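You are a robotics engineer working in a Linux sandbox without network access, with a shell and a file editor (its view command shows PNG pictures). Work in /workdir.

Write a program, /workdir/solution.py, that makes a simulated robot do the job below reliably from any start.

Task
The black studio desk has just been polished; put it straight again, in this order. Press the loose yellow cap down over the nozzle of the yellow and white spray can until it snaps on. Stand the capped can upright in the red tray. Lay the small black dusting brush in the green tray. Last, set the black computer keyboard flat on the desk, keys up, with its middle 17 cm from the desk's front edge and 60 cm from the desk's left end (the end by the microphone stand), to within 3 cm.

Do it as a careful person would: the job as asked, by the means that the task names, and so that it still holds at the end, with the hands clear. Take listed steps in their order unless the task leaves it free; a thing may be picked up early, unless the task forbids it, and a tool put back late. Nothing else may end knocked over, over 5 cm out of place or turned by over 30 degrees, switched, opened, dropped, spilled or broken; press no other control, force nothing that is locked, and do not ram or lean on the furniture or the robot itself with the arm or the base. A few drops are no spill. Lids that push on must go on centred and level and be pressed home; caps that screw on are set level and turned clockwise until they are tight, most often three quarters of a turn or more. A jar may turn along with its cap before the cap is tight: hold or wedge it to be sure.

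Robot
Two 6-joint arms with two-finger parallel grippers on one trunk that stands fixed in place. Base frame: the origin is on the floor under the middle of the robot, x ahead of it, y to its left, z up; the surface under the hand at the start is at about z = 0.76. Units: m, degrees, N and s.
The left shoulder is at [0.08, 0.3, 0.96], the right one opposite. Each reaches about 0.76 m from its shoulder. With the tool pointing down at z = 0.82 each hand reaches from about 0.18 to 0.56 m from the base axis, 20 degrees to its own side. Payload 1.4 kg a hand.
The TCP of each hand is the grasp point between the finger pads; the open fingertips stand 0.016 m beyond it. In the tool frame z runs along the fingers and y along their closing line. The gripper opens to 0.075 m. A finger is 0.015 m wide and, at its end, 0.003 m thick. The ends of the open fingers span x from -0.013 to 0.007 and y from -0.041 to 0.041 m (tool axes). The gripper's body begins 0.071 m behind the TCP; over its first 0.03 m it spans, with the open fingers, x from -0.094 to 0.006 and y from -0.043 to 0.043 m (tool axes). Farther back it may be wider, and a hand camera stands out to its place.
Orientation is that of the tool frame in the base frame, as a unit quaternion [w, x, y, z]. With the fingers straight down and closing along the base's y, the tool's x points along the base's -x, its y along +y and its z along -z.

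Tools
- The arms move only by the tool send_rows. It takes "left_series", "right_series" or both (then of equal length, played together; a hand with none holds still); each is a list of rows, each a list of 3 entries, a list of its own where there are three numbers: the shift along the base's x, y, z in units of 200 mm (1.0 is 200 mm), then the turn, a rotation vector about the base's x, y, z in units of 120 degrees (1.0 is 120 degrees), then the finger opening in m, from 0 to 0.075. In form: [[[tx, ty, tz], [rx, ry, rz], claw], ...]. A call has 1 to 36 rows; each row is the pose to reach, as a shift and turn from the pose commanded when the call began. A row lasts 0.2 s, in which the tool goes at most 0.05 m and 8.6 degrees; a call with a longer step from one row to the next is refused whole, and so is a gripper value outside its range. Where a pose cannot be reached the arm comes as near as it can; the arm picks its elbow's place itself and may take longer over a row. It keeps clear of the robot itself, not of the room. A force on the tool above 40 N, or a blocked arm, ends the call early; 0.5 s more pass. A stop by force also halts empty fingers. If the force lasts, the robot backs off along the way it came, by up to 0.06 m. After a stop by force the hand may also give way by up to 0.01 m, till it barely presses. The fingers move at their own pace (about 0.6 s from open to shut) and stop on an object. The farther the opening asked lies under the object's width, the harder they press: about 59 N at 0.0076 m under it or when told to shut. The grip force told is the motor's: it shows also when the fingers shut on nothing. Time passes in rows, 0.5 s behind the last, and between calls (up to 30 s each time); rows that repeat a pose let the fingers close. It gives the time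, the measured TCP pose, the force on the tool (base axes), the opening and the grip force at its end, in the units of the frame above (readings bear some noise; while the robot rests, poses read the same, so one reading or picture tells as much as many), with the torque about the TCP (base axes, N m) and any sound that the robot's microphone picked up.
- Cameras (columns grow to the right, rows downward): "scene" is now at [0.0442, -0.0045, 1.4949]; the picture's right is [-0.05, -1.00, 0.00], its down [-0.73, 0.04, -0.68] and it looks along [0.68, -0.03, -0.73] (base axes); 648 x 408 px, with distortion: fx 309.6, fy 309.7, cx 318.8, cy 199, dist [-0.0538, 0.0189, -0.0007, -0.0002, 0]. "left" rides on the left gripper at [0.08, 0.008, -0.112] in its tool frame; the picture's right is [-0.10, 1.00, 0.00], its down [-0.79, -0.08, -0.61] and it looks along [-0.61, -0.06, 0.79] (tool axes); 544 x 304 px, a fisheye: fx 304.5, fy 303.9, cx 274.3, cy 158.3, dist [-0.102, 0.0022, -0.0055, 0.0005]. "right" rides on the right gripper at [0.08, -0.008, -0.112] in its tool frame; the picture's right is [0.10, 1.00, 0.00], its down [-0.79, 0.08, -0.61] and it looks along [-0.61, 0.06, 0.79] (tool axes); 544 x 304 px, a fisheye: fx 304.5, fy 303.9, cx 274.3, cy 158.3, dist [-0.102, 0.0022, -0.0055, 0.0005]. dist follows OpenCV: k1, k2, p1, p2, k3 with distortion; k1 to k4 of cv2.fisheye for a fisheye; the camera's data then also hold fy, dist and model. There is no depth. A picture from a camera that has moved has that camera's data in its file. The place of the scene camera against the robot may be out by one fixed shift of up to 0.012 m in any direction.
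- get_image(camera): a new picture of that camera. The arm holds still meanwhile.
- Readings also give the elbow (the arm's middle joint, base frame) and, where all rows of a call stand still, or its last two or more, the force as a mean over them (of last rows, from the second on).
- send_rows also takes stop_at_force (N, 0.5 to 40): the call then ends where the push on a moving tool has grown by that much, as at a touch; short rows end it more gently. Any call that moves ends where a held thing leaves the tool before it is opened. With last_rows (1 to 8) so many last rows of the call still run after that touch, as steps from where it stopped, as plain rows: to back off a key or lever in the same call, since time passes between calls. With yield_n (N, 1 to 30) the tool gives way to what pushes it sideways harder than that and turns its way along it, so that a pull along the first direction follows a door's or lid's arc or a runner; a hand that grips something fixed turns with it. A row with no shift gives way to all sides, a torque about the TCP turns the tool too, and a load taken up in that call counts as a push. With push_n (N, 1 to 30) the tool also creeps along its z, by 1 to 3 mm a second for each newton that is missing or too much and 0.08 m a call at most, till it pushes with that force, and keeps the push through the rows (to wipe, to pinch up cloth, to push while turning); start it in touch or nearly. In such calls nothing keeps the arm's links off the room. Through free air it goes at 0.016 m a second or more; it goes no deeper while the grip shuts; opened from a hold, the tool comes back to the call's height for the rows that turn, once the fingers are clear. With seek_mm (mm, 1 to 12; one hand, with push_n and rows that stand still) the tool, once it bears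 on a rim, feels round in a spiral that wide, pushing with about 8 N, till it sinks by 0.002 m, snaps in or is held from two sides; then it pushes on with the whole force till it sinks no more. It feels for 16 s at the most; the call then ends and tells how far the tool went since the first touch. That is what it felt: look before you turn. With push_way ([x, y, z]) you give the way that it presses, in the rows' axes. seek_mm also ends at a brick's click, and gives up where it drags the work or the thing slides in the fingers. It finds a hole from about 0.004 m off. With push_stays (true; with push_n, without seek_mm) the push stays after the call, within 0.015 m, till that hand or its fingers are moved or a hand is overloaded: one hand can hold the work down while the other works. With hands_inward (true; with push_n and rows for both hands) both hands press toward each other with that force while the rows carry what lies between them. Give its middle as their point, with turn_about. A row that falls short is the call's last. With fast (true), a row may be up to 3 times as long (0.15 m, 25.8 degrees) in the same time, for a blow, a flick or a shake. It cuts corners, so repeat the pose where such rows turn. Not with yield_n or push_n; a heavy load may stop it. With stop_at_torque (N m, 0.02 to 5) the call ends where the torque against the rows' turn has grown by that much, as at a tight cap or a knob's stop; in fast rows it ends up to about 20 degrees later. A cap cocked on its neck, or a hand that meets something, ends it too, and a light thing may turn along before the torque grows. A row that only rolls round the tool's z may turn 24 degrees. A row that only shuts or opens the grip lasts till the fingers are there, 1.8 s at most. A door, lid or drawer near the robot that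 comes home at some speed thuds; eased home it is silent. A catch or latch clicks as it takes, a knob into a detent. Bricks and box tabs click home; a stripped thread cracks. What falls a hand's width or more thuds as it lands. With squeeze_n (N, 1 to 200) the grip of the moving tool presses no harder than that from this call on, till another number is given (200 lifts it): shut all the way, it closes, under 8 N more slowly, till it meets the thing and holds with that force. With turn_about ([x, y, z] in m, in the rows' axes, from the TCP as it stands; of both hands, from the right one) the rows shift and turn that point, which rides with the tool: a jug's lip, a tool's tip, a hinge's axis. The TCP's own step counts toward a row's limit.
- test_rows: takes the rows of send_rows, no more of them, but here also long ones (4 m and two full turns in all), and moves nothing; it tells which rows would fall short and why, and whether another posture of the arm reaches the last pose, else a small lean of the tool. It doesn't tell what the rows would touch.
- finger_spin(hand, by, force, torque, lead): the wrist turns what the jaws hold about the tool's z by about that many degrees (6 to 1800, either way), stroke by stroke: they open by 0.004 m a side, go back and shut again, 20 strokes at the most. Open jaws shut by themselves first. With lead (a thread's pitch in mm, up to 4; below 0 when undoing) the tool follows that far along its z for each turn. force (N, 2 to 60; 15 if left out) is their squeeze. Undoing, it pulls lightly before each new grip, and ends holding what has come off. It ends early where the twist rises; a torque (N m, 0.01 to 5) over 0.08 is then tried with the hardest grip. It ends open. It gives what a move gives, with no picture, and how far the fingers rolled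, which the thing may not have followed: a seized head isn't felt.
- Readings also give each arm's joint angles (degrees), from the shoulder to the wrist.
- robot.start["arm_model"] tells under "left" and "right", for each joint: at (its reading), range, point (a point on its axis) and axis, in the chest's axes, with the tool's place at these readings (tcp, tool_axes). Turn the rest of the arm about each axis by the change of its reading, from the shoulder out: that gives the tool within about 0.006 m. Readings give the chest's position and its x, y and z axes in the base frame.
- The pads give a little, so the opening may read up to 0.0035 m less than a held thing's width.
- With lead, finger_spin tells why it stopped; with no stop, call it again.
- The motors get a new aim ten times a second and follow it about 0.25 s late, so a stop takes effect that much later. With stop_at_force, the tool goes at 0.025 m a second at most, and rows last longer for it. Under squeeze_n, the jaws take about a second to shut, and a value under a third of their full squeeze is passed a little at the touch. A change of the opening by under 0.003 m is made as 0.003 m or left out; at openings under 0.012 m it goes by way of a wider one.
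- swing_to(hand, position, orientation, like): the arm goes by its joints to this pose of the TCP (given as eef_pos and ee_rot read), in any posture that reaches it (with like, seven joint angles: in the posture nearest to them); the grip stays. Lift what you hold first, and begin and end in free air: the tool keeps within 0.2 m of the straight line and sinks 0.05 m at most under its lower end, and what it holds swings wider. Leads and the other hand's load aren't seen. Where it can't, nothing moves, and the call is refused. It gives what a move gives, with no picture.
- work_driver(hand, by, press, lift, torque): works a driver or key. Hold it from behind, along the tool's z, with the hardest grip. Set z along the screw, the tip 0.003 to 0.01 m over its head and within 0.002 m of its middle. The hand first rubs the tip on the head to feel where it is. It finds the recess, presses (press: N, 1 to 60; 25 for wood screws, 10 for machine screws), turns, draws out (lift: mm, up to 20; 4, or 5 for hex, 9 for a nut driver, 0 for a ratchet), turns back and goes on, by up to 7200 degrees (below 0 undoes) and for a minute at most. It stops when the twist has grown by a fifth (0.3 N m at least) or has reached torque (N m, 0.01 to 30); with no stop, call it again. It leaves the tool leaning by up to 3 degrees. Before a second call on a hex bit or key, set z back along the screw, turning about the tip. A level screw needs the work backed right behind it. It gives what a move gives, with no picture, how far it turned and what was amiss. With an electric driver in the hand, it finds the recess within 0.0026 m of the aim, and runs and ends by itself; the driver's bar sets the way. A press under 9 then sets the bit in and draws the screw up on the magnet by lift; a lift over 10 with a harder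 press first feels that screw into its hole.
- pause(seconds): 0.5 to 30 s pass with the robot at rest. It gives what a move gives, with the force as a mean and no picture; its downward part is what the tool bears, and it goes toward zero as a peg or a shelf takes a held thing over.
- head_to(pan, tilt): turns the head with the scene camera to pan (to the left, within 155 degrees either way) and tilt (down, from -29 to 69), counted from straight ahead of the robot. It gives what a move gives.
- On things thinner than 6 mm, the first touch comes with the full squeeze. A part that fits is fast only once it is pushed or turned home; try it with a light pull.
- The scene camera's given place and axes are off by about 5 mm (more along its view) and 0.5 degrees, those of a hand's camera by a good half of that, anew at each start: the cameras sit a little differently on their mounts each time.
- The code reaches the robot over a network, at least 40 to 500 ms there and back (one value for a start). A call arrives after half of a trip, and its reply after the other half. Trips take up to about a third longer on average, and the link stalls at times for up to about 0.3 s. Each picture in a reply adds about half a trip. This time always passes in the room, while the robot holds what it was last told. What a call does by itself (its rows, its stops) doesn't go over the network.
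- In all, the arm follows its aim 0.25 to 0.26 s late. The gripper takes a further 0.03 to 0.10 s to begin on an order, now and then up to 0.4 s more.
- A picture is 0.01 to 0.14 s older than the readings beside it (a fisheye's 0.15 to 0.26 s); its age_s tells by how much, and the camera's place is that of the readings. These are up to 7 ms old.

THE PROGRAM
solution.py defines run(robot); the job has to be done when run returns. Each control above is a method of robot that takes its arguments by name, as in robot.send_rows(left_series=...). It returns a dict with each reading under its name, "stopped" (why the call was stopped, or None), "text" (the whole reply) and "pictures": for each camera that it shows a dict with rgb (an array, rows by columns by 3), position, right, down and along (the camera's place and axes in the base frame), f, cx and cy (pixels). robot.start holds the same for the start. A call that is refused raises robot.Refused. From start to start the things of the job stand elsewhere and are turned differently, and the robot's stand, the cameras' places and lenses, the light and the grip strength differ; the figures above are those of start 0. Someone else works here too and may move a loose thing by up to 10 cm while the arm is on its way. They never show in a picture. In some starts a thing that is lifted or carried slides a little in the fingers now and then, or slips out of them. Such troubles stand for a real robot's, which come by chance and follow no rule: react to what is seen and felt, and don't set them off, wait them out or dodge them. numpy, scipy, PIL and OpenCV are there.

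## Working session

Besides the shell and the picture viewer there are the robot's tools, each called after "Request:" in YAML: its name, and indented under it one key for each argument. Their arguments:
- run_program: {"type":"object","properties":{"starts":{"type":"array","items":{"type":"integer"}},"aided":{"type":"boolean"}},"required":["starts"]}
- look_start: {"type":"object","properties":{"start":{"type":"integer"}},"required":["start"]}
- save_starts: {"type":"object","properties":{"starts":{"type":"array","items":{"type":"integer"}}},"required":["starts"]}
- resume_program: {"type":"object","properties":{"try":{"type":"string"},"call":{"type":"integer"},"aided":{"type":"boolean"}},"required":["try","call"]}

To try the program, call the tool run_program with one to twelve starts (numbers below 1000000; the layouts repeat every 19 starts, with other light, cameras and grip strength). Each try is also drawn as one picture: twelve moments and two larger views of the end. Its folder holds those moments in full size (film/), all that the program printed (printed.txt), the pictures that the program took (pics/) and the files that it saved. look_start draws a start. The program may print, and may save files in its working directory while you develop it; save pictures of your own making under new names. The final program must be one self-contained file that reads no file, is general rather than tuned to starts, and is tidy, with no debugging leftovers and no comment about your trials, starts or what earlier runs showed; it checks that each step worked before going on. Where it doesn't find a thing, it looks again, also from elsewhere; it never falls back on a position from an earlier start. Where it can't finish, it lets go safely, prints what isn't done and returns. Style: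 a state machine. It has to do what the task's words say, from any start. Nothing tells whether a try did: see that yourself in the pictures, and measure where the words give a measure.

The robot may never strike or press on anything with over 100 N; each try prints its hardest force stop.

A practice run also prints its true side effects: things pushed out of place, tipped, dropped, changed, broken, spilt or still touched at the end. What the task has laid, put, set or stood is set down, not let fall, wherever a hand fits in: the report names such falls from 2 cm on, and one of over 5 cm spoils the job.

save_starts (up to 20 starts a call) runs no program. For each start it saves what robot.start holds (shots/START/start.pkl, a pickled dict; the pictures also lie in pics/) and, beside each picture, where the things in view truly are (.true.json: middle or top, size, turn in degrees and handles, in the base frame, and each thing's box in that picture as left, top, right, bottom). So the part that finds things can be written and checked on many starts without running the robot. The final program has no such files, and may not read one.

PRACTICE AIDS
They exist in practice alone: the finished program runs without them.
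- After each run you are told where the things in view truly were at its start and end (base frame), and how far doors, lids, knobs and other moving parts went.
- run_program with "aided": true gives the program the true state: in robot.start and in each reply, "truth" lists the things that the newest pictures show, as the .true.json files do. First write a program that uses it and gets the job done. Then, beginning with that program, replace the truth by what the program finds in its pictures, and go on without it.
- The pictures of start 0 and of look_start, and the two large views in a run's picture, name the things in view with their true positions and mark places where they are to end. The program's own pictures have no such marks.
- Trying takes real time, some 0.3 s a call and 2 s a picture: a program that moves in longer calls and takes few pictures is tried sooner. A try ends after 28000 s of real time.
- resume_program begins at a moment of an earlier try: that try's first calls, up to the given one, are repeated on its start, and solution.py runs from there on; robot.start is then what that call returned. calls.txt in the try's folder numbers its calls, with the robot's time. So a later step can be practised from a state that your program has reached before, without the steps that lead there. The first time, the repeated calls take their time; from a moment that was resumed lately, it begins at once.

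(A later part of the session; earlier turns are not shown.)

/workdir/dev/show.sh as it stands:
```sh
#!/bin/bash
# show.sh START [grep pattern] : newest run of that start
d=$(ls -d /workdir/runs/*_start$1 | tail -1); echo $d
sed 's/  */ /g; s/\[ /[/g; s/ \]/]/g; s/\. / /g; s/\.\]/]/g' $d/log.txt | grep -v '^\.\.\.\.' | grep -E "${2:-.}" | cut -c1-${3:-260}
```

Request:
run_program:
  starts: [100,5,4,17]

```text
start 100: the program ran to its end; ended at 415 s after 278 calls; force stops 0; side effects: none; picture: runs/049_start100/film.png
truly, at the start (base frame, m): furniture polish can middle [0.489, -0.066, 0.857], turned 153.0 degrees; reject tray top [0.48, -0.18, 0.763], turned -90.0 degrees; dusting brush middle [0.334, -0.142, 0.777], turned -29.0 degrees; tested tray top [0.43, -0.3, 0.763], turned 0.0 degrees; computer keyboard middle [0.406, 0.415, 0.768], turned -91.0 degrees; studio desk middle [0.66, -0.572, 0.384], turned -90.0 degrees; page down key middle [0.413, 0.293, 0.784], slid to -0.0 (shut 0.0, open 0.004); end key middle [0.413, 0.312, 0.784], slid to -0.0 (shut 0.0, open 0.004); up key middle [0.376, 0.313, 0.784], slid to -0.0 (shut 0.0, open 0.004); keypad four key middle [0.394, 0.27, 0.784], slid to -0.0 (shut 0.0, open 0.004); keypad seven key middle [0.413, 0.27, 0.784], slid to -0.0 (shut 0.0, open 0.004); page up key middle [0.432, 0.293, 0.784], slid to -0.0 (shut 0.0, open 0.004); home key middle [0.432, 0.312, 0.784], slid to -0.0 (shut 0.0, open 0.004); delete key middle [0.413, 0.331, 0.784], slid to -0.0 (shut 0.0, open 0.004); keypad one key middle [0.375, 0.27, 0.784], slid to -0.0 (shut 0.0, open 0.004); right key middle [0.357, 0.294, 0.784], slid to -0.0 (shut 0.0, open 0.004)
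truly, at the end (base frame, m): furniture polish can middle [0.483, -0.179, 0.86], turned 157.0 degrees; reject tray top [0.48, -0.18, 0.763], turned -90.0 degrees; dusting brush middle [0.43, -0.301, 0.78], turned 0.0 degrees; tested tray top [0.43, -0.3, 0.763], turned 0.0 degrees; computer keyboard middle [0.416, 0.253, 0.768], turned -92.0 degrees; studio desk middle [0.66, -0.572, 0.384], turned -90.0 degrees; microfiber cloth middle [0.368, -0.502, 0.763], its own corners [[0.258, -0.409, 0.763], [0.274, -0.606, 0.763], [0.471, -0.591, 0.766], [0.456, -0.395, 0.763]], 100% lying open; metronome weight middle [0.51, -0.575, 0.902], slid to 0.04 (shut 0.0, open 0.075); metronome rod middle [0.51, -0.575, 0.877], turned to 0.0 degrees (shut 0.0, open 22.0); tested tray middle [0.43, -0.3, 0.772], turned 0.0 degrees; lid middle [0.483, -0.179, 0.953], turned -99.0 degrees; metronome middle [0.549, -0.575, 0.86], turned -90.0 degrees; wireless mouse middle [0.57, -0.35, 0.779], turned -90.0 degrees; control key middle [0.374, 0.453, 0.784], slid to -0.0 (shut 0.0, open 0.004); metronome winding key middle [0.56, -0.646, 0.79], turned to 0.0 degrees (shut 0.0, open 360.0); system key middle [0.373, 0.43, 0.784], slid to -0.0 (shut 0.0, open 0.004)
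truly, parts that move: page down key slides from 0 (shut) to 4 (open) mm: -0 at the start, -0 to -0 on the way, -0 at the end; end key slides from 0 (shut) to 4 (open) mm: -0 at the start, -0 to -0 on the way, -0 at the end; up key slides from 0 (shut) to 4 (open) mm: -0 at the start, -0 to -0 on the way, -0 at the end; keypad four key slides from 0 (shut) to 4 (open) mm: -0 at the start, -0 to -0 on the way, -0 at the end; keypad seven key slides from 0 (shut) to 4 (open) mm: -0 at the start, -0 to -0 on the way, -0 at the end; page up key slides from 0 (shut) to 4 (open) mm: -0 at the start, -0 to -0 on the way, -0 at the end; home key slides from 0 (shut) to 4 (open) mm: -0 at the start, -0 to -0 on the way, -0 at the end; delete key slides from 0 (shut) to 4 (open) mm: -0 at the start, -0 to -0 on the way, -0 at the end
take_brush: the brush is not where it should be
The desk is put straight.

start 5: the program ran to its end; ended at 305 s after 234 calls; force stops 0; side effects: none; picture: runs/049_start5/film.png
truly, at the start (base frame, m): furniture polish can middle [0.489, -0.066, 0.857], turned 153.0 degrees; reject tray top [0.48, -0.18, 0.763], turned -90.0 degrees; dusting brush middle [0.334, -0.142, 0.777], turned -29.0 degrees; tested tray top [0.43, -0.3, 0.763], turned 0.0 degrees; computer keyboard middle [0.406, 0.415, 0.768], turned -91.0 degrees; studio desk middle [0.66, -0.572, 0.384], turned -90.0 degrees; page down key middle [0.413, 0.293, 0.784], slid to -0.0 (shut 0.0, open 0.004); end key middle [0.413, 0.312, 0.784], slid to -0.0 (shut 0.0, open 0.004); up key middle [0.376, 0.313, 0.784], slid to -0.0 (shut 0.0, open 0.004); keypad four key middle [0.394, 0.27, 0.784], slid to -0.0 (shut 0.0, open 0.004); keypad seven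 key middle [0.413, 0.27, 0.784], slid to -0.0 (shut 0.0, open 0.004); page up key middle [0.432, 0.293, 0.784], slid to -0.0 (shut 0.0, open 0.004); delete key middle [0.413, 0.331, 0.784], slid to -0.0 (shut 0.0, open 0.004); home key middle [0.432, 0.312, 0.784], slid to -0.0 (shut 0.0, open 0.004); keypad one key middle [0.375, 0.27, 0.784], slid to -0.0 (shut 0.0, open 0.004); right key middle [0.357, 0.294, 0.784], slid to -0.0 (shut 0.0, open 0.004)
truly, at the end (base frame, m): furniture polish can middle [0.477, -0.183, 0.86], turned 156.0 degrees; reject tray top [0.48, -0.18, 0.763], turned -90.0 degrees; dusting brush middle [0.431, -0.301, 0.78], turned 0.0 degrees; tested tray top [0.43, -0.3, 0.763], turned 0.0 degrees; computer keyboard middle [0.405, 0.258, 0.768], turned -89.0 degrees; studio desk middle [0.66, -0.572, 0.384], turned -90.0 degrees; microfiber cloth middle [0.368, -0.502, 0.763], its own corners [[0.258, -0.409, 0.763], [0.274, -0.606, 0.763], [0.471, -0.591, 0.766], [0.456, -0.395, 0.763]], 100% lying open; metronome weight middle [0.51, -0.575, 0.902], slid to 0.04 (shut 0.0, open 0.075); metronome rod middle [0.51, -0.575, 0.877], turned to 0.0 degrees (shut 0.0, open 22.0); tested tray middle [0.43, -0.3, 0.772], turned 0.0 degrees; lid middle [0.477, -0.183, 0.953], turned -97.0 degrees; metronome middle [0.549, -0.575, 0.86], turned -90.0 degrees; wireless mouse middle [0.57, -0.35, 0.779], turned -90.0 degrees; control key middle [0.354, 0.456, 0.784], slid to -0.0 (shut 0.0, open 0.004); system key middle [0.355, 0.433, 0.784], slid to -0.0 (shut 0.0, open 0.004); metronome winding key middle [0.56, -0.646, 0.79], turned to 0.0 degrees (shut 0.0, open 360.0)
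truly, parts that move: page down key slides from 0 (shut) to 4 (open) mm: -0 at the start, -0 to -0 on the way, -0 at the end; end key slides from 0 (shut) to 4 (open) mm: -0 at the start, -0 to -0 on the way, -0 at the end; up key slides from 0 (shut) to 4 (open) mm: -0 at the start, -0 to -0 on the way, -0 at the end; keypad four key slides from 0 (shut) to 4 (open) mm: -0 at the start, -0 to -0 on the way, -0 at the end; keypad seven key slides from 0 (shut) to 4 (open) mm: -0 at the start, -0 to -0 on the way, -0 at the end; page up key slides from 0 (shut) to 4 (open) mm: -0 at the start, -0 to -0 on the way, -0 at the end; delete key slides from 0 (shut) to 4 (open) mm: -0 at the start, -0 to -0 on the way, -0 at the end; home key slides from 0 (shut) to 4 (open) mm: -0 at the start, -0 to -0 on the way, -0 at the end
The desk is put straight.

start 4: the program ran to its end; ended at 347 s after 265 calls; force stops 0; side effects: none; picture: runs/049_start4/film.png
truly, at the start (base frame, m): furniture polish can middle [0.474, -0.115, 0.857], turned 51.0 degrees; reject tray top [0.48, -0.23, 0.763], turned -90.0 degrees; dusting brush middle [0.295, -0.258, 0.777], turned 131.0 degrees; tested tray top [0.43, -0.35, 0.763], turned 0.0 degrees; computer keyboard middle [0.393, 0.314, 0.768], turned -91.0 degrees; studio desk middle [0.66, -0.622, 0.384], turned -90.0 degrees; open bracket key middle [0.401, 0.3, 0.784], slid to -0.0 (shut 0.0, open 0.004); quote key middle [0.383, 0.295, 0.784], slid to -0.0 (shut 0.0, open 0.004); p key middle [0.402, 0.319, 0.784], slid to -0.0 (shut 0.0, open 0.004); semicolon key middle [0.383, 0.314, 0.784], slid to -0.0 (shut 0.0, open 0.004); close bracket key middle [0.401, 0.281, 0.784], slid to -0.0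 (shut 0.0, open 0.004); minus key middle [0.42, 0.309, 0.784], slid to -0.0 (shut 0.0, open 0.004); equals key middle [0.42, 0.29, 0.784], slid to -0.0 (shut 0.0, open 0.004); slash key middle [0.364, 0.305, 0.784], slid to -0.0 (shut 0.0, open 0.004); l key middle [0.383, 0.333, 0.784], slid to -0.0 (shut 0.0, open 0.004); zero key middle [0.42, 0.328, 0.784], slid to -0.0 (shut 0.0, open 0.004)
truly, at the end (base frame, m): furniture polish can middle [0.48, -0.23, 0.86], turned 51.0 degrees; reject tray top [0.48, -0.23, 0.763], turned -90.0 degrees; dusting brush middle [0.431, -0.35, 0.78], turned -180.0 degrees; tested tray top [0.43, -0.35, 0.763], turned 0.0 degrees; computer keyboard middle [0.42, 0.202, 0.768], turned -92.0 degrees; studio desk middle [0.66, -0.622, 0.384], turned -90.0 degrees; microfiber cloth middle [0.368, -0.552, 0.763], its own corners [[0.258, -0.459, 0.763], [0.274, -0.656, 0.763], [0.471, -0.641, 0.766], [0.456, -0.445, 0.763]], 100% lying open; tested tray middle [0.43, -0.35, 0.772], turned 0.0 degrees; lid middle [0.48, -0.23, 0.953], turned -100.0 degrees; metronome rod middle [0.51, -0.625, 0.877], turned to 0.0 degrees (shut 0.0, open 22.0); metronome middle [0.549, -0.625, 0.86], turned -90.0 degrees; wireless mouse middle [0.57, -0.4, 0.779], turned -90.0 degrees; reject tray middle [0.48, -0.23, 0.772], turned -90.0 degrees; charging plug middle [0.549, -0.253, 0.763], turned -100.0 degrees; control key middle [0.378, 0.402, 0.784], slid to -0.0 (shut 0.0, open 0.004); system key middle [0.377, 0.379, 0.784], slid to -0.0 (shut 0.0, open 0.004)
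truly, parts that move: open bracket key slides from 0 (shut) to 4 (open) mm: -0 at the start, -0 to -0 on the way, -0 at the end; quote key slides from 0 (shut) to 4 (open) mm: -0 at the start, -0 to -0 on the way, -0 at the end; p key slides from 0 (shut) to 4 (open) mm: -0 at the start, -0 to -0 on the way, -0 at the end; semicolon key slides from 0 (shut) to 4 (open) mm: -0 at the start, -0 to -0 on the way, -0 at the end; close bracket key slides from 0 (shut) to 4 (open) mm: -0 at the start, -0 to -0 on the way, -0 at the end; minus key slides from 0 (shut) to 4 (open) mm: -0 at the start, -0 to -0 on the way, -0 at the end; equals key slides from 0 (shut) to 4 (open) mm: -0 at the start, -0 to -0 on the way, -0 at the end; slash key slides from 0 (shut) to 4 (open) mm: -0 at the start, -0 to -0 on the way, -0 at the end
take_brush: the brush is not where it should be
The desk is put straight.

start 17: the program ran to its end; ended at 353 s after 231 calls; force stops 0; side effects: none; picture: runs/049_start17/film.png
truly, at the start (base frame, m): furniture polish can middle [0.529, 0.002, 0.857], turned -163.0 degrees; reject tray top [0.58, -0.18, 0.763], turned -90.0 degrees; dusting brush middle [0.487, -0.17, 0.777], turned -86.0 degrees; tested tray top [0.53, -0.3, 0.763], turned 0.0 degrees; computer keyboard middle [0.471, 0.355, 0.768], turned -91.0 degrees; studio desk middle [0.76, -0.572, 0.384], turned -90.0 degrees; right control key middle [0.423, 0.297, 0.784], slid to -0.0 (shut 0.0, open 0.004); menu key middle [0.423, 0.321, 0.784], slid to -0.0 (shut 0.0, open 0.004); left key middle [0.422, 0.272, 0.784], slid to -0.0 (shut 0.0, open 0.004); right shift key middle [0.442, 0.311, 0.784], slid to -0.0 (shut 0.0, open 0.004);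 down key middle [0.422, 0.253, 0.784], slid to -0.0 (shut 0.0, open 0.004); function key middle [0.423, 0.344, 0.784], slid to -0.0 (shut 0.0, open 0.004); up key middle [0.441, 0.253, 0.784], slid to -0.0 (shut 0.0, open 0.004); enter key middle [0.46, 0.306, 0.784], slid to -0.0 (shut 0.0, open 0.004); slash key middle [0.442, 0.346, 0.784], slid to -0.0 (shut 0.0, open 0.004); right key middle [0.422, 0.234, 0.784], slid to -0.0 (shut 0.0, open 0.004)
truly, at the end (base frame, m): furniture polish can middle [0.584, -0.179, 0.86], turned -172.0 degrees; reject tray top [0.58, -0.18, 0.763], turned -90.0 degrees; dusting brush middle [0.496, -0.165, 0.777], turned -85.0 degrees; tested tray top [0.527, -0.296, 0.763], turned -1.0 degrees; computer keyboard middle [0.471, 0.355, 0.768], turned -91.0 degrees; studio desk middle [0.76, -0.572, 0.384], turned -90.0 degrees; microfiber cloth middle [0.468, -0.502, 0.763], its own corners [[0.358, -0.409, 0.763], [0.374, -0.606, 0.763], [0.571, -0.591, 0.766], [0.556, -0.395, 0.763]], 100% lying open; metronome weight middle [0.61, -0.575, 0.902], slid to 0.04 (shut 0.0, open 0.075); metronome rod middle [0.61, -0.575, 0.877], turned to 0.0 degrees (shut 0.0, open 22.0); tested tray middle [0.527, -0.296, 0.772], turned -1.0 degrees; lid middle [0.584, -0.179, 0.953], turned -100.0 degrees; metronome middle [0.649, -0.575, 0.86], turned -90.0 degrees; wireless mouse middle [0.67, -0.35, 0.779], turned -90.0 degrees; control key middle [0.426, 0.554, 0.784], slid to -0.0 (shut 0.0, open 0.004); system key middle [0.426, 0.531, 0.784], slid to -0.0 (shut 0.0, open 0.004); alt key middle [0.426, 0.508, 0.784], slid to -0.0 (shut 0.0, open 0.004)
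truly, parts that move: right control key slides from 0 (shut) to 4 (open) mm: -0 at the start, -0 to -0 on the way, -0 at the end; menu key slides from 0 (shut) to 4 (open) mm: -0 at the start, -0 to -0 on the way, -0 at the end; left key slides from 0 (shut) to 4 (open) mm: -0 at the start, -0 to -0 on the way, -0 at the end; right shift key slides from 0 (shut) to 4 (open) mm: -0 at the start, -0 to -0 on the way, -0 at the end; down key slides from 0 (shut) to 4 (open) mm: -0 at the start, -0 to -0 on the way, -0 at the end; function key slides from 0 (shut) to 4 (open) mm: -0 at the start, -0 to -0 on the way, -0 at the end; up key slides from 0 (shut) to 4 (open) mm: -0 at the start, -0 to -0 on the way, -0 at the end; enter key slides from 0 (shut) to 4 (open) mm: -0 at the start, -0 to -0 on the way, -0 at the end
take_brush: the brush is not where it should be
take_brush: the right hand is held up
take_brush: the brush is not where it should be
take_brush: the right hand is held up
take_brush: the brush is not where it should be
take_brush: the brush is not where it should be
take_brush: the brush is not where it should be
take_brush: the brush is not where it should be
Not done: brush not in the green tray; keyboard not in its place
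```

```bash
cd /workdir/dev && ./show.sh 17 | awk '/== take_brush/{f=1} f' | cut -c1-230 | head -70; ./show.sh 17 | grep ' S {' | cut -c1-250 | head -4
```

```text
== take_brush 131 t 146.6
 133 r [486 -114 828] miss [3.9 -1.4 -0.8 0.1 0 -0.5] w48.1
 L 135 err [-8.2 7.4 -11.3 0.1 -3.3 -1.7] can? [597 -185 760] 0.0/0.2 red? [589 -182 760] 0.0/0.2 gre? [540 -300 760] 0.0/0.2 bru? [491 -173 760] 0.7/0.6 
 136 r [492 -116 822] miss [-2.1 -0 4.7 0.3 -0 0.2] w48.1
!! take_brush: the brush is not where it should be
== back_off 137 t 161.1
== survey 137 t 161.1
 138 r [319 -449 1003] miss [1.4 -0.6 -3.3 0.5 0 0.2] w48.1
 S {'keyboard': (474, 351, -1), 'desk': (356, 849, 0), 'can': (609, -185, 157), 'red tray': (600, -182, -89), 'green tray': (550, -302, -1), 'brush': (504, -172, -86)} off [0.0504 -0.1018] spare -0.0010 -0.1435
== take_brush 143 t 172.3
 145 r [500 -225 818] miss [0.5 2.7 0.7 0 -0.3 -0.1] w48.1
 L 147 err [-14.1 7.4 -10.4 -2.1 -4 -0.3] can [609 -185 760] 1.0/0.0 red [600 -182 760] 1.0/0.1 gre [549 -302 760] 1.0/0.1 bru [505 -173 760] 0.9/0.5 
 148 r [496 -200 828] miss [1.2 -0.6 1.4 -0 0.1 -0.1] w48.1
 149 r [511 -188 823] miss [-9.8 -0.2 -14.1 -0.7 2.5 -0.1] w47.8
 150 r [507 -217 824] miss [-6.5 -4.7 -5.9 -1.1 1.6 -0.4] w47.8
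!! take_brush: the right hand is held up
== back_off 151 t 188.1
== survey 151 t 188.1
 152 r [317 -450 1001] miss [2.7 0.3 -0.6 -0.2 -1 0.1] w48.1
 S {'keyboard': (474, 351, -1), 'desk': (356, 850, 0), 'can': (607, -185, 157), 'red tray': (602, -183, -88), 'green tray': (549, -303, -1), 'brush': (511, -184, -84)} off [0.0503 -0.1016] spare 0.0034 -0.1334
== take_brush 157 t 200.4
 159 r [504 -135 821] miss [1.1 -0.4 -2 -0.1 -0 0.2] w48.1
 L 161 err [-16.9 14.8 -9.3 -2.6 -1.9 -1] can? [607 -184 763] 0.0/0.2 red? [601 -183 760] 0.0/0.2 gre? [549 -303 760] 0.0/0.0 bru? [509 -184 760] 1.0/0.6 
 162 r [505 -139 816] miss [0.8 4 3.1 0.4 -0.6 -0] w48.1
!! take_brush: the brush is not where it should be
== back_off 163 t 215.3
== survey 163 t 215.3
 164 r [322 -451 1000] miss [-1.6 1.2 -0.4 0.8 0.4 -0.3] w48.1
 S {'keyboard': (474, 351, -1), 'desk': (356, 850, 0), 'can': (607, -184, 157), 'red tray': (603, -184, -86), 'green tray': (550, -302, -1), 'brush': (511, -184, -84)} off [0.0503 -0.1016] spare 0.0044 -0.1322
== take_brush 169 t 226.1
 171 r [520 -255 815] miss [-1.6 1.5 -5.4 0.2 0.1 0.5] w48.1
 L 173 err [-13.9 6.5 -12.4 -1.6 -3.3 -1.4] can [606 -185 763] 1.0/0.1 red [603 -184 760] 0.9/0.1 gre [551 -301 760] 1.0/0.1 bru [511 -185 760] 1.0/0.5 
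 174 r [515 -234 823] miss [1.1 -2.7 6.2 -0.4 -0.1 -0.4] w48.1
 175 r [517 -221 821] miss [-2.8 1.9 -14.1 -1.7 0.2 1] w47.8
 176 r [518 -250 815] miss [1 -3.3 -4.5 -0.9 -0.4 -0.2] w48.1
!! take_brush: the right hand is held up
== back_off 177 t 242.3
== survey 177 t 242.3
 179 r [319 -452 1001] miss [1 2.5 -0.7 0.8 0.5 0.3] w48.1
 S {'keyboard': (474, 351, -1), 'desk': (355, 849, 0), 'can': (607, -183, 157), 'red tray': (598, -184, -92), 'green tray': (547, -298, -2), 'brush': (514, -169, -85)} off [0.0504 -0.1024] spare -0.0013 -0.1441
== take_brush 184 t 257.0
 186 r [507 -110 824] miss [1.8 -1.4 3.1 0.1 -0.6 -0.4] w48.1
 L 188 err [-13.8 13.6 -11.1 -1.6 -2.5 -1] can? [608 -183 760] 0.0/0.1 red? [599 -184 760] 0.0/0.2 gre? [547 -299 760] 0.0/0.1 bru? [510 -169 760] 0.9/0.6 
 189 r [508 -113 821] miss [0.6 1.7 6 0.3 -0.1 0.5] w48.1
!! take_brush: the brush is not where it should be
== back_off 190 t 269.9
== survey 190 t 269.9
 191 r [320 -453 1004] miss [-0.3 2.5 -3.7 0.9 0 0.4] w48.1
 S {'keyboard': (474, 351, -1), 'desk': (356, 849, 0), 'can': (615, -182, 157), 'red tray': (606, -184, -92), 'green tray': (556, -299, -1), 'brush': (523, -168, -85)} off [0.0504 -0.1019] spare -0.0002 -0.1455
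== take_brush 196 t 281.1
 198 r [517 -93 829] miss [-0.6 -3.4 -2 -0.8 0.1 -0.1] w48.1
 L 200 err [-6.5 5.3 -8.4 -1.1 -2.6 -0.6] red? [606 -184 760] 0.0/0.1 gre? [556 -299 760] 0.0/0.0 bru? [523 -169 760] 1.0/0.5 
 201 r [511 -99 822] miss [5.1 2.8 4.8 0.2 -1.1 0.1] w48.1
!! take_brush: the brush is not where it should be
== back_off 202 t 295.0
== survey 202 t 295.0
 203 r [320 -453 1002] miss [-0.1 3.3 -2 1 -0.1 0.1] w48.1
 S {'keyboard': (474, 351, -1), 'desk': (356, 849, 0), 'can': (618, -184, 157), 'red tray': (614, -183, -90), 'green tray': (556, -299, -1), 'brush': (523, -169, -85)} off [0.0504 -0.1024] spare 0.0049 -0.1450
== take_brush 208 t 306.2
 210 r [509 -125 825] miss [1.2 -2.7 1.4 -0.5 -0.5 -0.9] w48.1
 L 212 err [0.5 3.4 -6 -0.6 -2.2 -1.3] can? [618 -184 760] 0.0/0.0 red? [614 -184 760] 0.0/0.2 gre? [556 -299 760] 0.0/0.0 bru? [523 -169 760] 0.0/0.6 
 213 r [509 -127 825] miss [0.8 -1 1.3 -0.2 -0.2 0.2] w48.1
!! take_brush: the brush is not where it should be
== back_off 214 t 317.8
== survey 214 t 317.8
 215 r [318 -453 1005] miss [2.4 2.8 -5 0.9 -0 0.6] w48.1
 S {'keyboard': (474, 351, -1), 'desk': (356, 849, 0), 'can': (618, -184, 157), 'red tray': (613, -183, -89), 'green tray': (555, -300, -1), 'brush': (523, -169, -85)} off [0.0503 -0.1018] spare 0.0036 -0.1457
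== take_brush 220 t 328.3
 222 r [512 -202 829] miss [3.8 -1.8 3.5 0.2 -0.5 -0.3] w48.1
 L 224 err [-6.1 -0.6 -12 -0.7 -2.7 -2.7] can? [617 -184 760] 0.0/0.1 red? [613 -183 760] 0.0/0.1 gre? [555 -300 760] 0.9/0.0 bru? [523 -168 760] 1.0/0.6 
 S {'keyboard': (468, 366, -1), 'desk': (353, 866, 0), 'can': (537, 1, -171), 'cap': (458, -52, 170), 'red tray': (590, -182, -91), 'green tray': (539, -300, -1), 'brush': (492, -173, -86)} off [0.0503 -0.1012] spare -0.1631 -0.1419
 S {'can': (400, -236, 151), 'cap': (458, -52, 171), 'red tray': (591, -183, -91), 'green tray': (539, -301, -1), 'brush': (492, -172, -85), 'keyboard': (474, 351, -1), 'desk': (355, 849, 0)} off [0.0504 -0.1023] spare -0.1809 -0.1433
 S {'keyboard': (474, 351, -1), 'desk': (356, 849, 0), 'can': (598, -185, 157), 'red tray': (589, -182, -89), 'green tray': (539, -300, -1), 'brush': (494, -173, -86)} off [0.0504 -0.1023] spare -0.0006 -0.1415
 S {'keyboard': (474, 351, -1), 'desk': (356, 849, 0), 'can': (609, -185, 157), 'red tray': (600, -182, -89), 'green tray': (550, -302, -1), 'brush': (504, -172, -86)} off [0.0504 -0.1018] spare -0.0010 -0.1435
```

View /workdir/runs/049_start17/film.png

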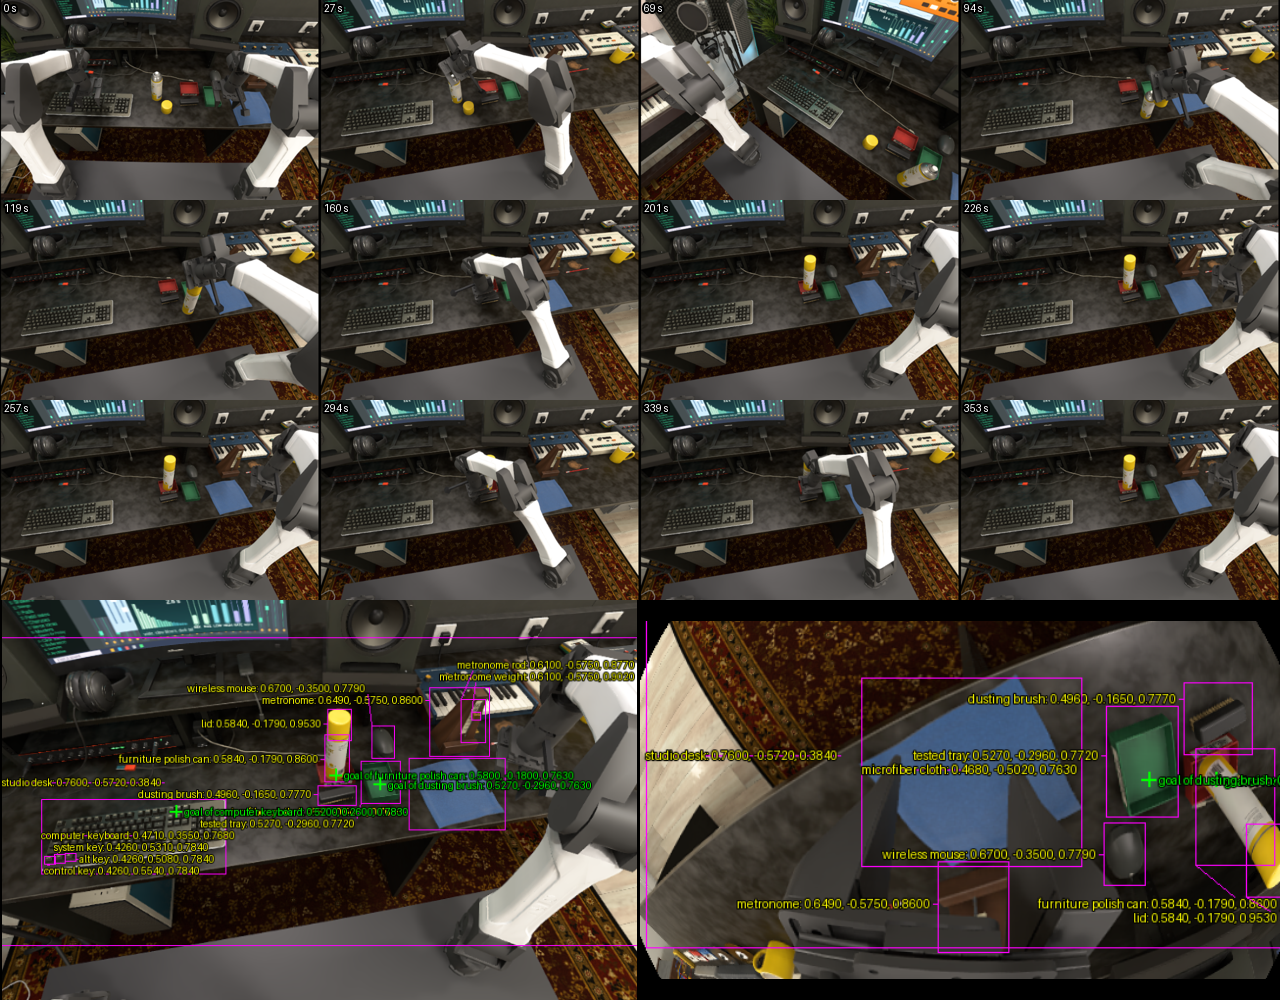

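```bash
cd /workdir/dev && cat rp.py; grep -n "def draw\|def overlay\|def mask_robot" -A14 lib.py | head -70; ./show.sh 17 | grep ' L ' | cut -c1-220 | head -24
```

```text
# usage: rp.py RUN idx idx ... : draws the scene and hand views of the looks that end at these log indices
from lib import *
run=sys.argv[1]; d=glob.glob(f'/workdir/runs/{run}*')[0]
V,L=load_views(d+'/log.pkl'); S=pickle.load(open(d+'/state.pkl','rb'))
SH={'Can':Can(),'CappedCan':CappedCan(),'Cap':Cap(),'Brush':Brush(),'Keyboard':Keyboard(),'Desk':Desk()}
def things_of(st):
    return {n:Thing(SH[k] if k!='Tray' else Tray(0.092,0.072,'red') if n[0]=='r' else Tray(0.112,0.072,'green'),Pose(p,R)) for n,(k,p,R) in st[3].items()}
def views_of(st):
    i=st[0]; idx=[k for k in V if not isinstance(k,tuple) and k<=i][-len(st[2]):]
    vs=[V[k] for k in idx]
    for v,(p,R) in zip(vs,st[2]):
        v.pose=Pose(p,R); mask_robot(v,L)
    return vs
if __name__=='__main__':
    ims=[]
    for a in sys.argv[2:]:
        only=a[-1] if a[-1] in 'sh' else None
        st=[s for s in S if s[0]==int(a.rstrip('sh'))][0]; T=things_of(st); vs=views_of(st)
        for v in vs:
            if only and (only=='s')!=(v.name=='scene'): continue
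            th=[t for n,t in T.items() if n not in ('desk','keyboard')]
            if v.name=='scene':
                c=v.project(T['desk'].pose.apply([0.2,-1.0,0.06])); 
                x0=int(np.clip(c[0]-136,0,648-272)); y0=int(np.clip(c[1]-76,0,408-152))
                ims.append(draw(v,th,S=3,crop=(x0,y0,x0+272,y0+152),mask=True))
            else: ims.append(draw(v,th,S=1.5,mask=True))
    n=len(ims); cols=2 if n>1 else 1
    h=max(i.shape[0] for i in ims); w=max(i.shape[1] for i in ims)
    out=np.zeros((h*((n+cols-1)//cols),w*cols,3),np.uint8)
    for k,i in enumerate(ims): out[k//cols*h:k//cols*h+i.shape[0],k%cols*w:k%cols*w+i.shape[1]]=i
    cv2.imwrite('/workdir/pics/a.png',out[...,::-1])
17:def draw(view,things,S=2,crop=None,gamma=.7,mask=False):
18-    im=cv2.resize((255*(view.rgb/255)**gamma).astype(np.uint8),None,fx=S,fy=S,interpolation=cv2.INTER_CUBIC)
19-    if mask:
20-        cs,_=cv2.findContours(cv2.resize((view.free<.5).astype(np.uint8),None,fx=S,fy=S,interpolation=cv2.INTER_NEAREST),cv2.RETR_LIST,cv2.CHAIN_APPROX_NONE)
21-        cv2.drawContours(im,cs,-1,(255,0,255),1)
22-    for th in things:
23-        m=sight_mask(view,th,things)
24-        for e in th.shape.edges(th.pose.local(view.lens.p)):
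25-            if not len(e.points): continue
26-            w,px,n,off,st,vis=match_edge(view,th.pose,e,m,2)
27-            for p,o,s,v in zip(px,off,st,vis):
28-                col=(90,90,255) if not v else (0,255,255) if s>0 and abs(o)<1.25 else (255,0,0)
29-                q=((p+.5)*S-.5)
30-                if np.abs(q).max()<1e4: cv2.circle(im,tuple(int(a) for a in (q*16).round()),14,col,-1,cv2.LINE_AA,4)
31-    if crop: im=im[int(crop[1]*S):int(crop[3]*S),int(crop[0]*S):int(crop[2]*S)]
--
50:def mask_robot(v,L):
51-    st=L[0][1]
52-    if v.name!='scene': return mask_hand(v)
53-    for s in ('left','right'):
54-        K=Kinematics(st['arm_model'][s],np.array(st['chest position']))
55-        for x in [tool_of(v.reading,s).apply(x) for x in hand_solids(v.reading[s+'_grip_width'])]+[wrist_of(tool_of(v.reading,s),K).apply(x) for x in WRIST]+link_solids(K.forward(np.array(v.reading[s+'_joint angles'])[K.keep])[1]):
56-            v.paint_hull(v.free,x,0,3)
57-def wrist_of(pose,K):
58-    centre=pose.apply(WRIST_CENTRE); hinge=level(heading(centre-K.points[0])+90); x=unit(np.cross(hinge,pose.R[:,2]))
59-    return Pose(centre,np.c_[x,hinge,np.cross(x,hinge)])
 L 15 err [-3.2 2.7 -4.8 -1.6 -4.6 -1] can [537 1 760] 1.0/1.0 cap [458 -52 760] 1.0/1.0 red [590 -182 760] 0.8/0.9 gre [539 -300 760] 0.0/1.0 bru [492 -173 760] 1.0/0.9 
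 L 20 err [-7.3 3.2 -8.7 -1.5 -3.9 -1.1] can [537 1 760] 1.0/1.0 cap [458 -52 760] 1.0/0.0 bru [492 -173 760] 1.0/0.0 
 L 24 err [-7.6 2.6 -8.5 -1.3 -3.5 -1.2] can [537 1 760] 1.0/1.0 cap [458 -52 760] 1.0/0.0 bru [492 -173 760] 1.0/0.0 
 L 27 err [-7.4 3.9 -8.6 -1.4 -3.4 -1.1] can [537 0 760] 1.0/1.0 cap [458 -52 760] 1.0/0.0 bru [492 -173 760] 1.0/0.0 
 L 31 err [-5.7 2.8 -7.2 -1.3 -3.9 -1.3] can [527 -6 768] 1.0/1.0 tilt 2.0 cap [458 -52 760] 1.0/0.0 bru [492 -173 760] 1.0/0.0 inhand [95.4 -0.9 109.1]
 L 35 err [-7.6 2.5 -7.8 -1.8 -4.2 -0.7] can [400 -231 797] 1.0/1.0 tilt 0.9 cap [458 -52 760] 1.0/1.0 red [590 -182 760] 1.0/0.0 gre [539 -300 760] 0.0/0.9 bru [492 -173 760] 1.0/0.7 inhand [95.7 -1.2 108.7]
 L 61 err [-9 4.1 -8.4 -1.3 -4 -0.7] can? [400 -236 760] 1.0/0.0 cap [458 -53 760] 0.0/1.0 red [591 -183 760] 0.0/1.0 
 L 65 err [-9.1 3.5 -8.4 -1.1 -3.8 -0.7] can? [400 -236 760] 1.0/0.0 cap [458 -53 760] 0.0/1.0 red [591 -183 760] 0.0/1.0 
 L 68 err [-9 2.2 -8.2 -1.1 -4 -0.6] can? [400 -236 760] 1.0/0.0 cap [458 -53 760] 0.0/1.0 red [591 -183 760] 0.0/1.0 
 L 72 err [-8.4 2.9 -7.7 -1.1 -4.1 -0.9] can [400 -236 760] 1.0/0.0 cap [460 -57 800] 0.0/1.0 tilt 0.8 red [591 -183 760] 0.0/1.0 inhand [21.5 -3.1 21.1]
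 L 76 err [-8.5 3.9 -8.9 -1.3 -3.9 -0.2] can [400 -236 760] 1.0/1.0 cap [341 -246 967] 1.0/1.0 tilt 1.8 red [591 -182 760] 1.0/1.0 gre [539 -302 760] 1.0/0.9 bru [492 -172 760] 1.0/0.6 inhand [22 -3.2 20.7]
 L 79 err [-9.1 4 -9 -1.2 -3.4 -0.9] can [401 -236 760] 1.0/0.8 cap [396 -236 970] 1.0/1.0 tilt 0.8 red [591 -183 760] 1.0/1.0 gre [538 -302 760] 0.9/0.9 bru [492 -172 760] 1.0/0.8 inhand [22.1 -3.2 20.3]
 L 82 err [-9.9 3.8 -9.9 -1.3 -3.7 -0.7] can [401 -236 760] 1.0/1.0 cap [402 -235 941] 1.0/1.0 tilt 0.9 red [591 -183 760] 1.0/0.0 gre [538 -302 760] 0.8/1.0 bru [492 -172 760] 1.0/0.8 inhand [21.3 -3.1 22.1]
 L 86 err [-8.8 3.5 -9 -1.2 -3.9 -0.2] can [399 -237 760] 1.0/1.0 cap [400 -237 924] 0.6/1.0 tilt 1.5 red [591 -182 760] 1.0/1.0 gre [538 -301 760] 1.0/0.9 bru [493 -171 760] 1.0/0.6 inhand [20.9 -3.1 22.5]
 L 100 err [-9.4 3.3 -9.3 -1.2 -3.7 -0.3] can [399 -238 760] 1.0/1.0 cap [399 -238 924] 0.2/1.0 tilt 1.1 red [591 -182 760] 1.0/1.0 gre [538 -301 760] 0.0/1.0 bru [493 -171 760] 1.0/0.6 inhand [20.8 -3.1 21.9]
 L 103 err [-10 3.3 -8.4 -1.2 -3.4 -0.3] can [401 -237 776] 1.0/1.0 tilt 0.4 red [591 -182 760] 1.0/1.0 gre [538 -301 760] 0.7/1.0 bru [493 -171 760] 1.0/0.7 inhand [128 -2.7 145.3]
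 L 106 err [-9.7 3.7 -8.7 -1.2 -3.3 -0.4] can [400 -238 808] 1.0/1.0 tilt 0.3 red [591 -182 760] 1.0/1.0 gre? [537 -301 760] 1.0/1.0 bru [493 -171 760] 1.0/0.7 inhand [127.2 -2.9 145.6]
 L 110 err [-7.3 1.4 -10.5 -0.6 -2.8 -0.9] can [585 -189 802] 1.0/1.0 tilt 1.4 red [591 -182 760] 1.0/0.0 gre [538 -300 760] 1.0/0.0 bru [493 -171 760] 1.0/0.0 inhand [126.9 -3.3 145.7]
 L 114 err [-7.7 1.3 -10.1 -0.4 -2.9 -1.1] can [593 -181 793] 1.0/1.0 tilt 0.3 red [591 -182 760] 1.0/0.0 gre [538 -300 760] 1.0/0.0 bru [493 -171 760] 1.0/0.0 inhand [126.9 -3.1 145.8]
 L 135 err [-8.2 7.4 -11.3 0.1 -3.3 -1.7] can? [597 -185 760] 0.0/0.2 red? [589 -182 760] 0.0/0.2 gre? [540 -300 760] 0.0/0.2 bru? [491 -173 760] 0.7/0.6 
 L 147 err [-14.1 7.4 -10.4 -2.1 -4 -0.3] can [609 -185 760] 1.0/0.0 red [600 -182 760] 1.0/0.1 gre [549 -302 760] 1.0/0.1 bru [505 -173 760] 0.9/0.5 
 L 161 err [-16.9 14.8 -9.3 -2.6 -1.9 -1] can? [607 -184 763] 0.0/0.2 red? [601 -183 760] 0.0/0.2 gre? [549 -303 760] 0.0/0.0 bru? [509 -184 760] 1.0/0.6 
 L 173 err [-13.9 6.5 -12.4 -1.6 -3.3 -1.4] can [606 -185 763] 1.0/0.1 red [603 -184 760] 0.9/0.1 gre [551 -301 760] 1.0/0.1 bru [511 -185 760] 1.0/0.5 
 L 188 err [-13.8 13.6 -11.1 -1.6 -2.5 -1] can? [608 -183 760] 0.0/0.1 red? [599 -184 760] 0.0/0.2 gre? [547 -299 760] 0.0/0.1 bru? [510 -169 760] 0.9/0.6 
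```

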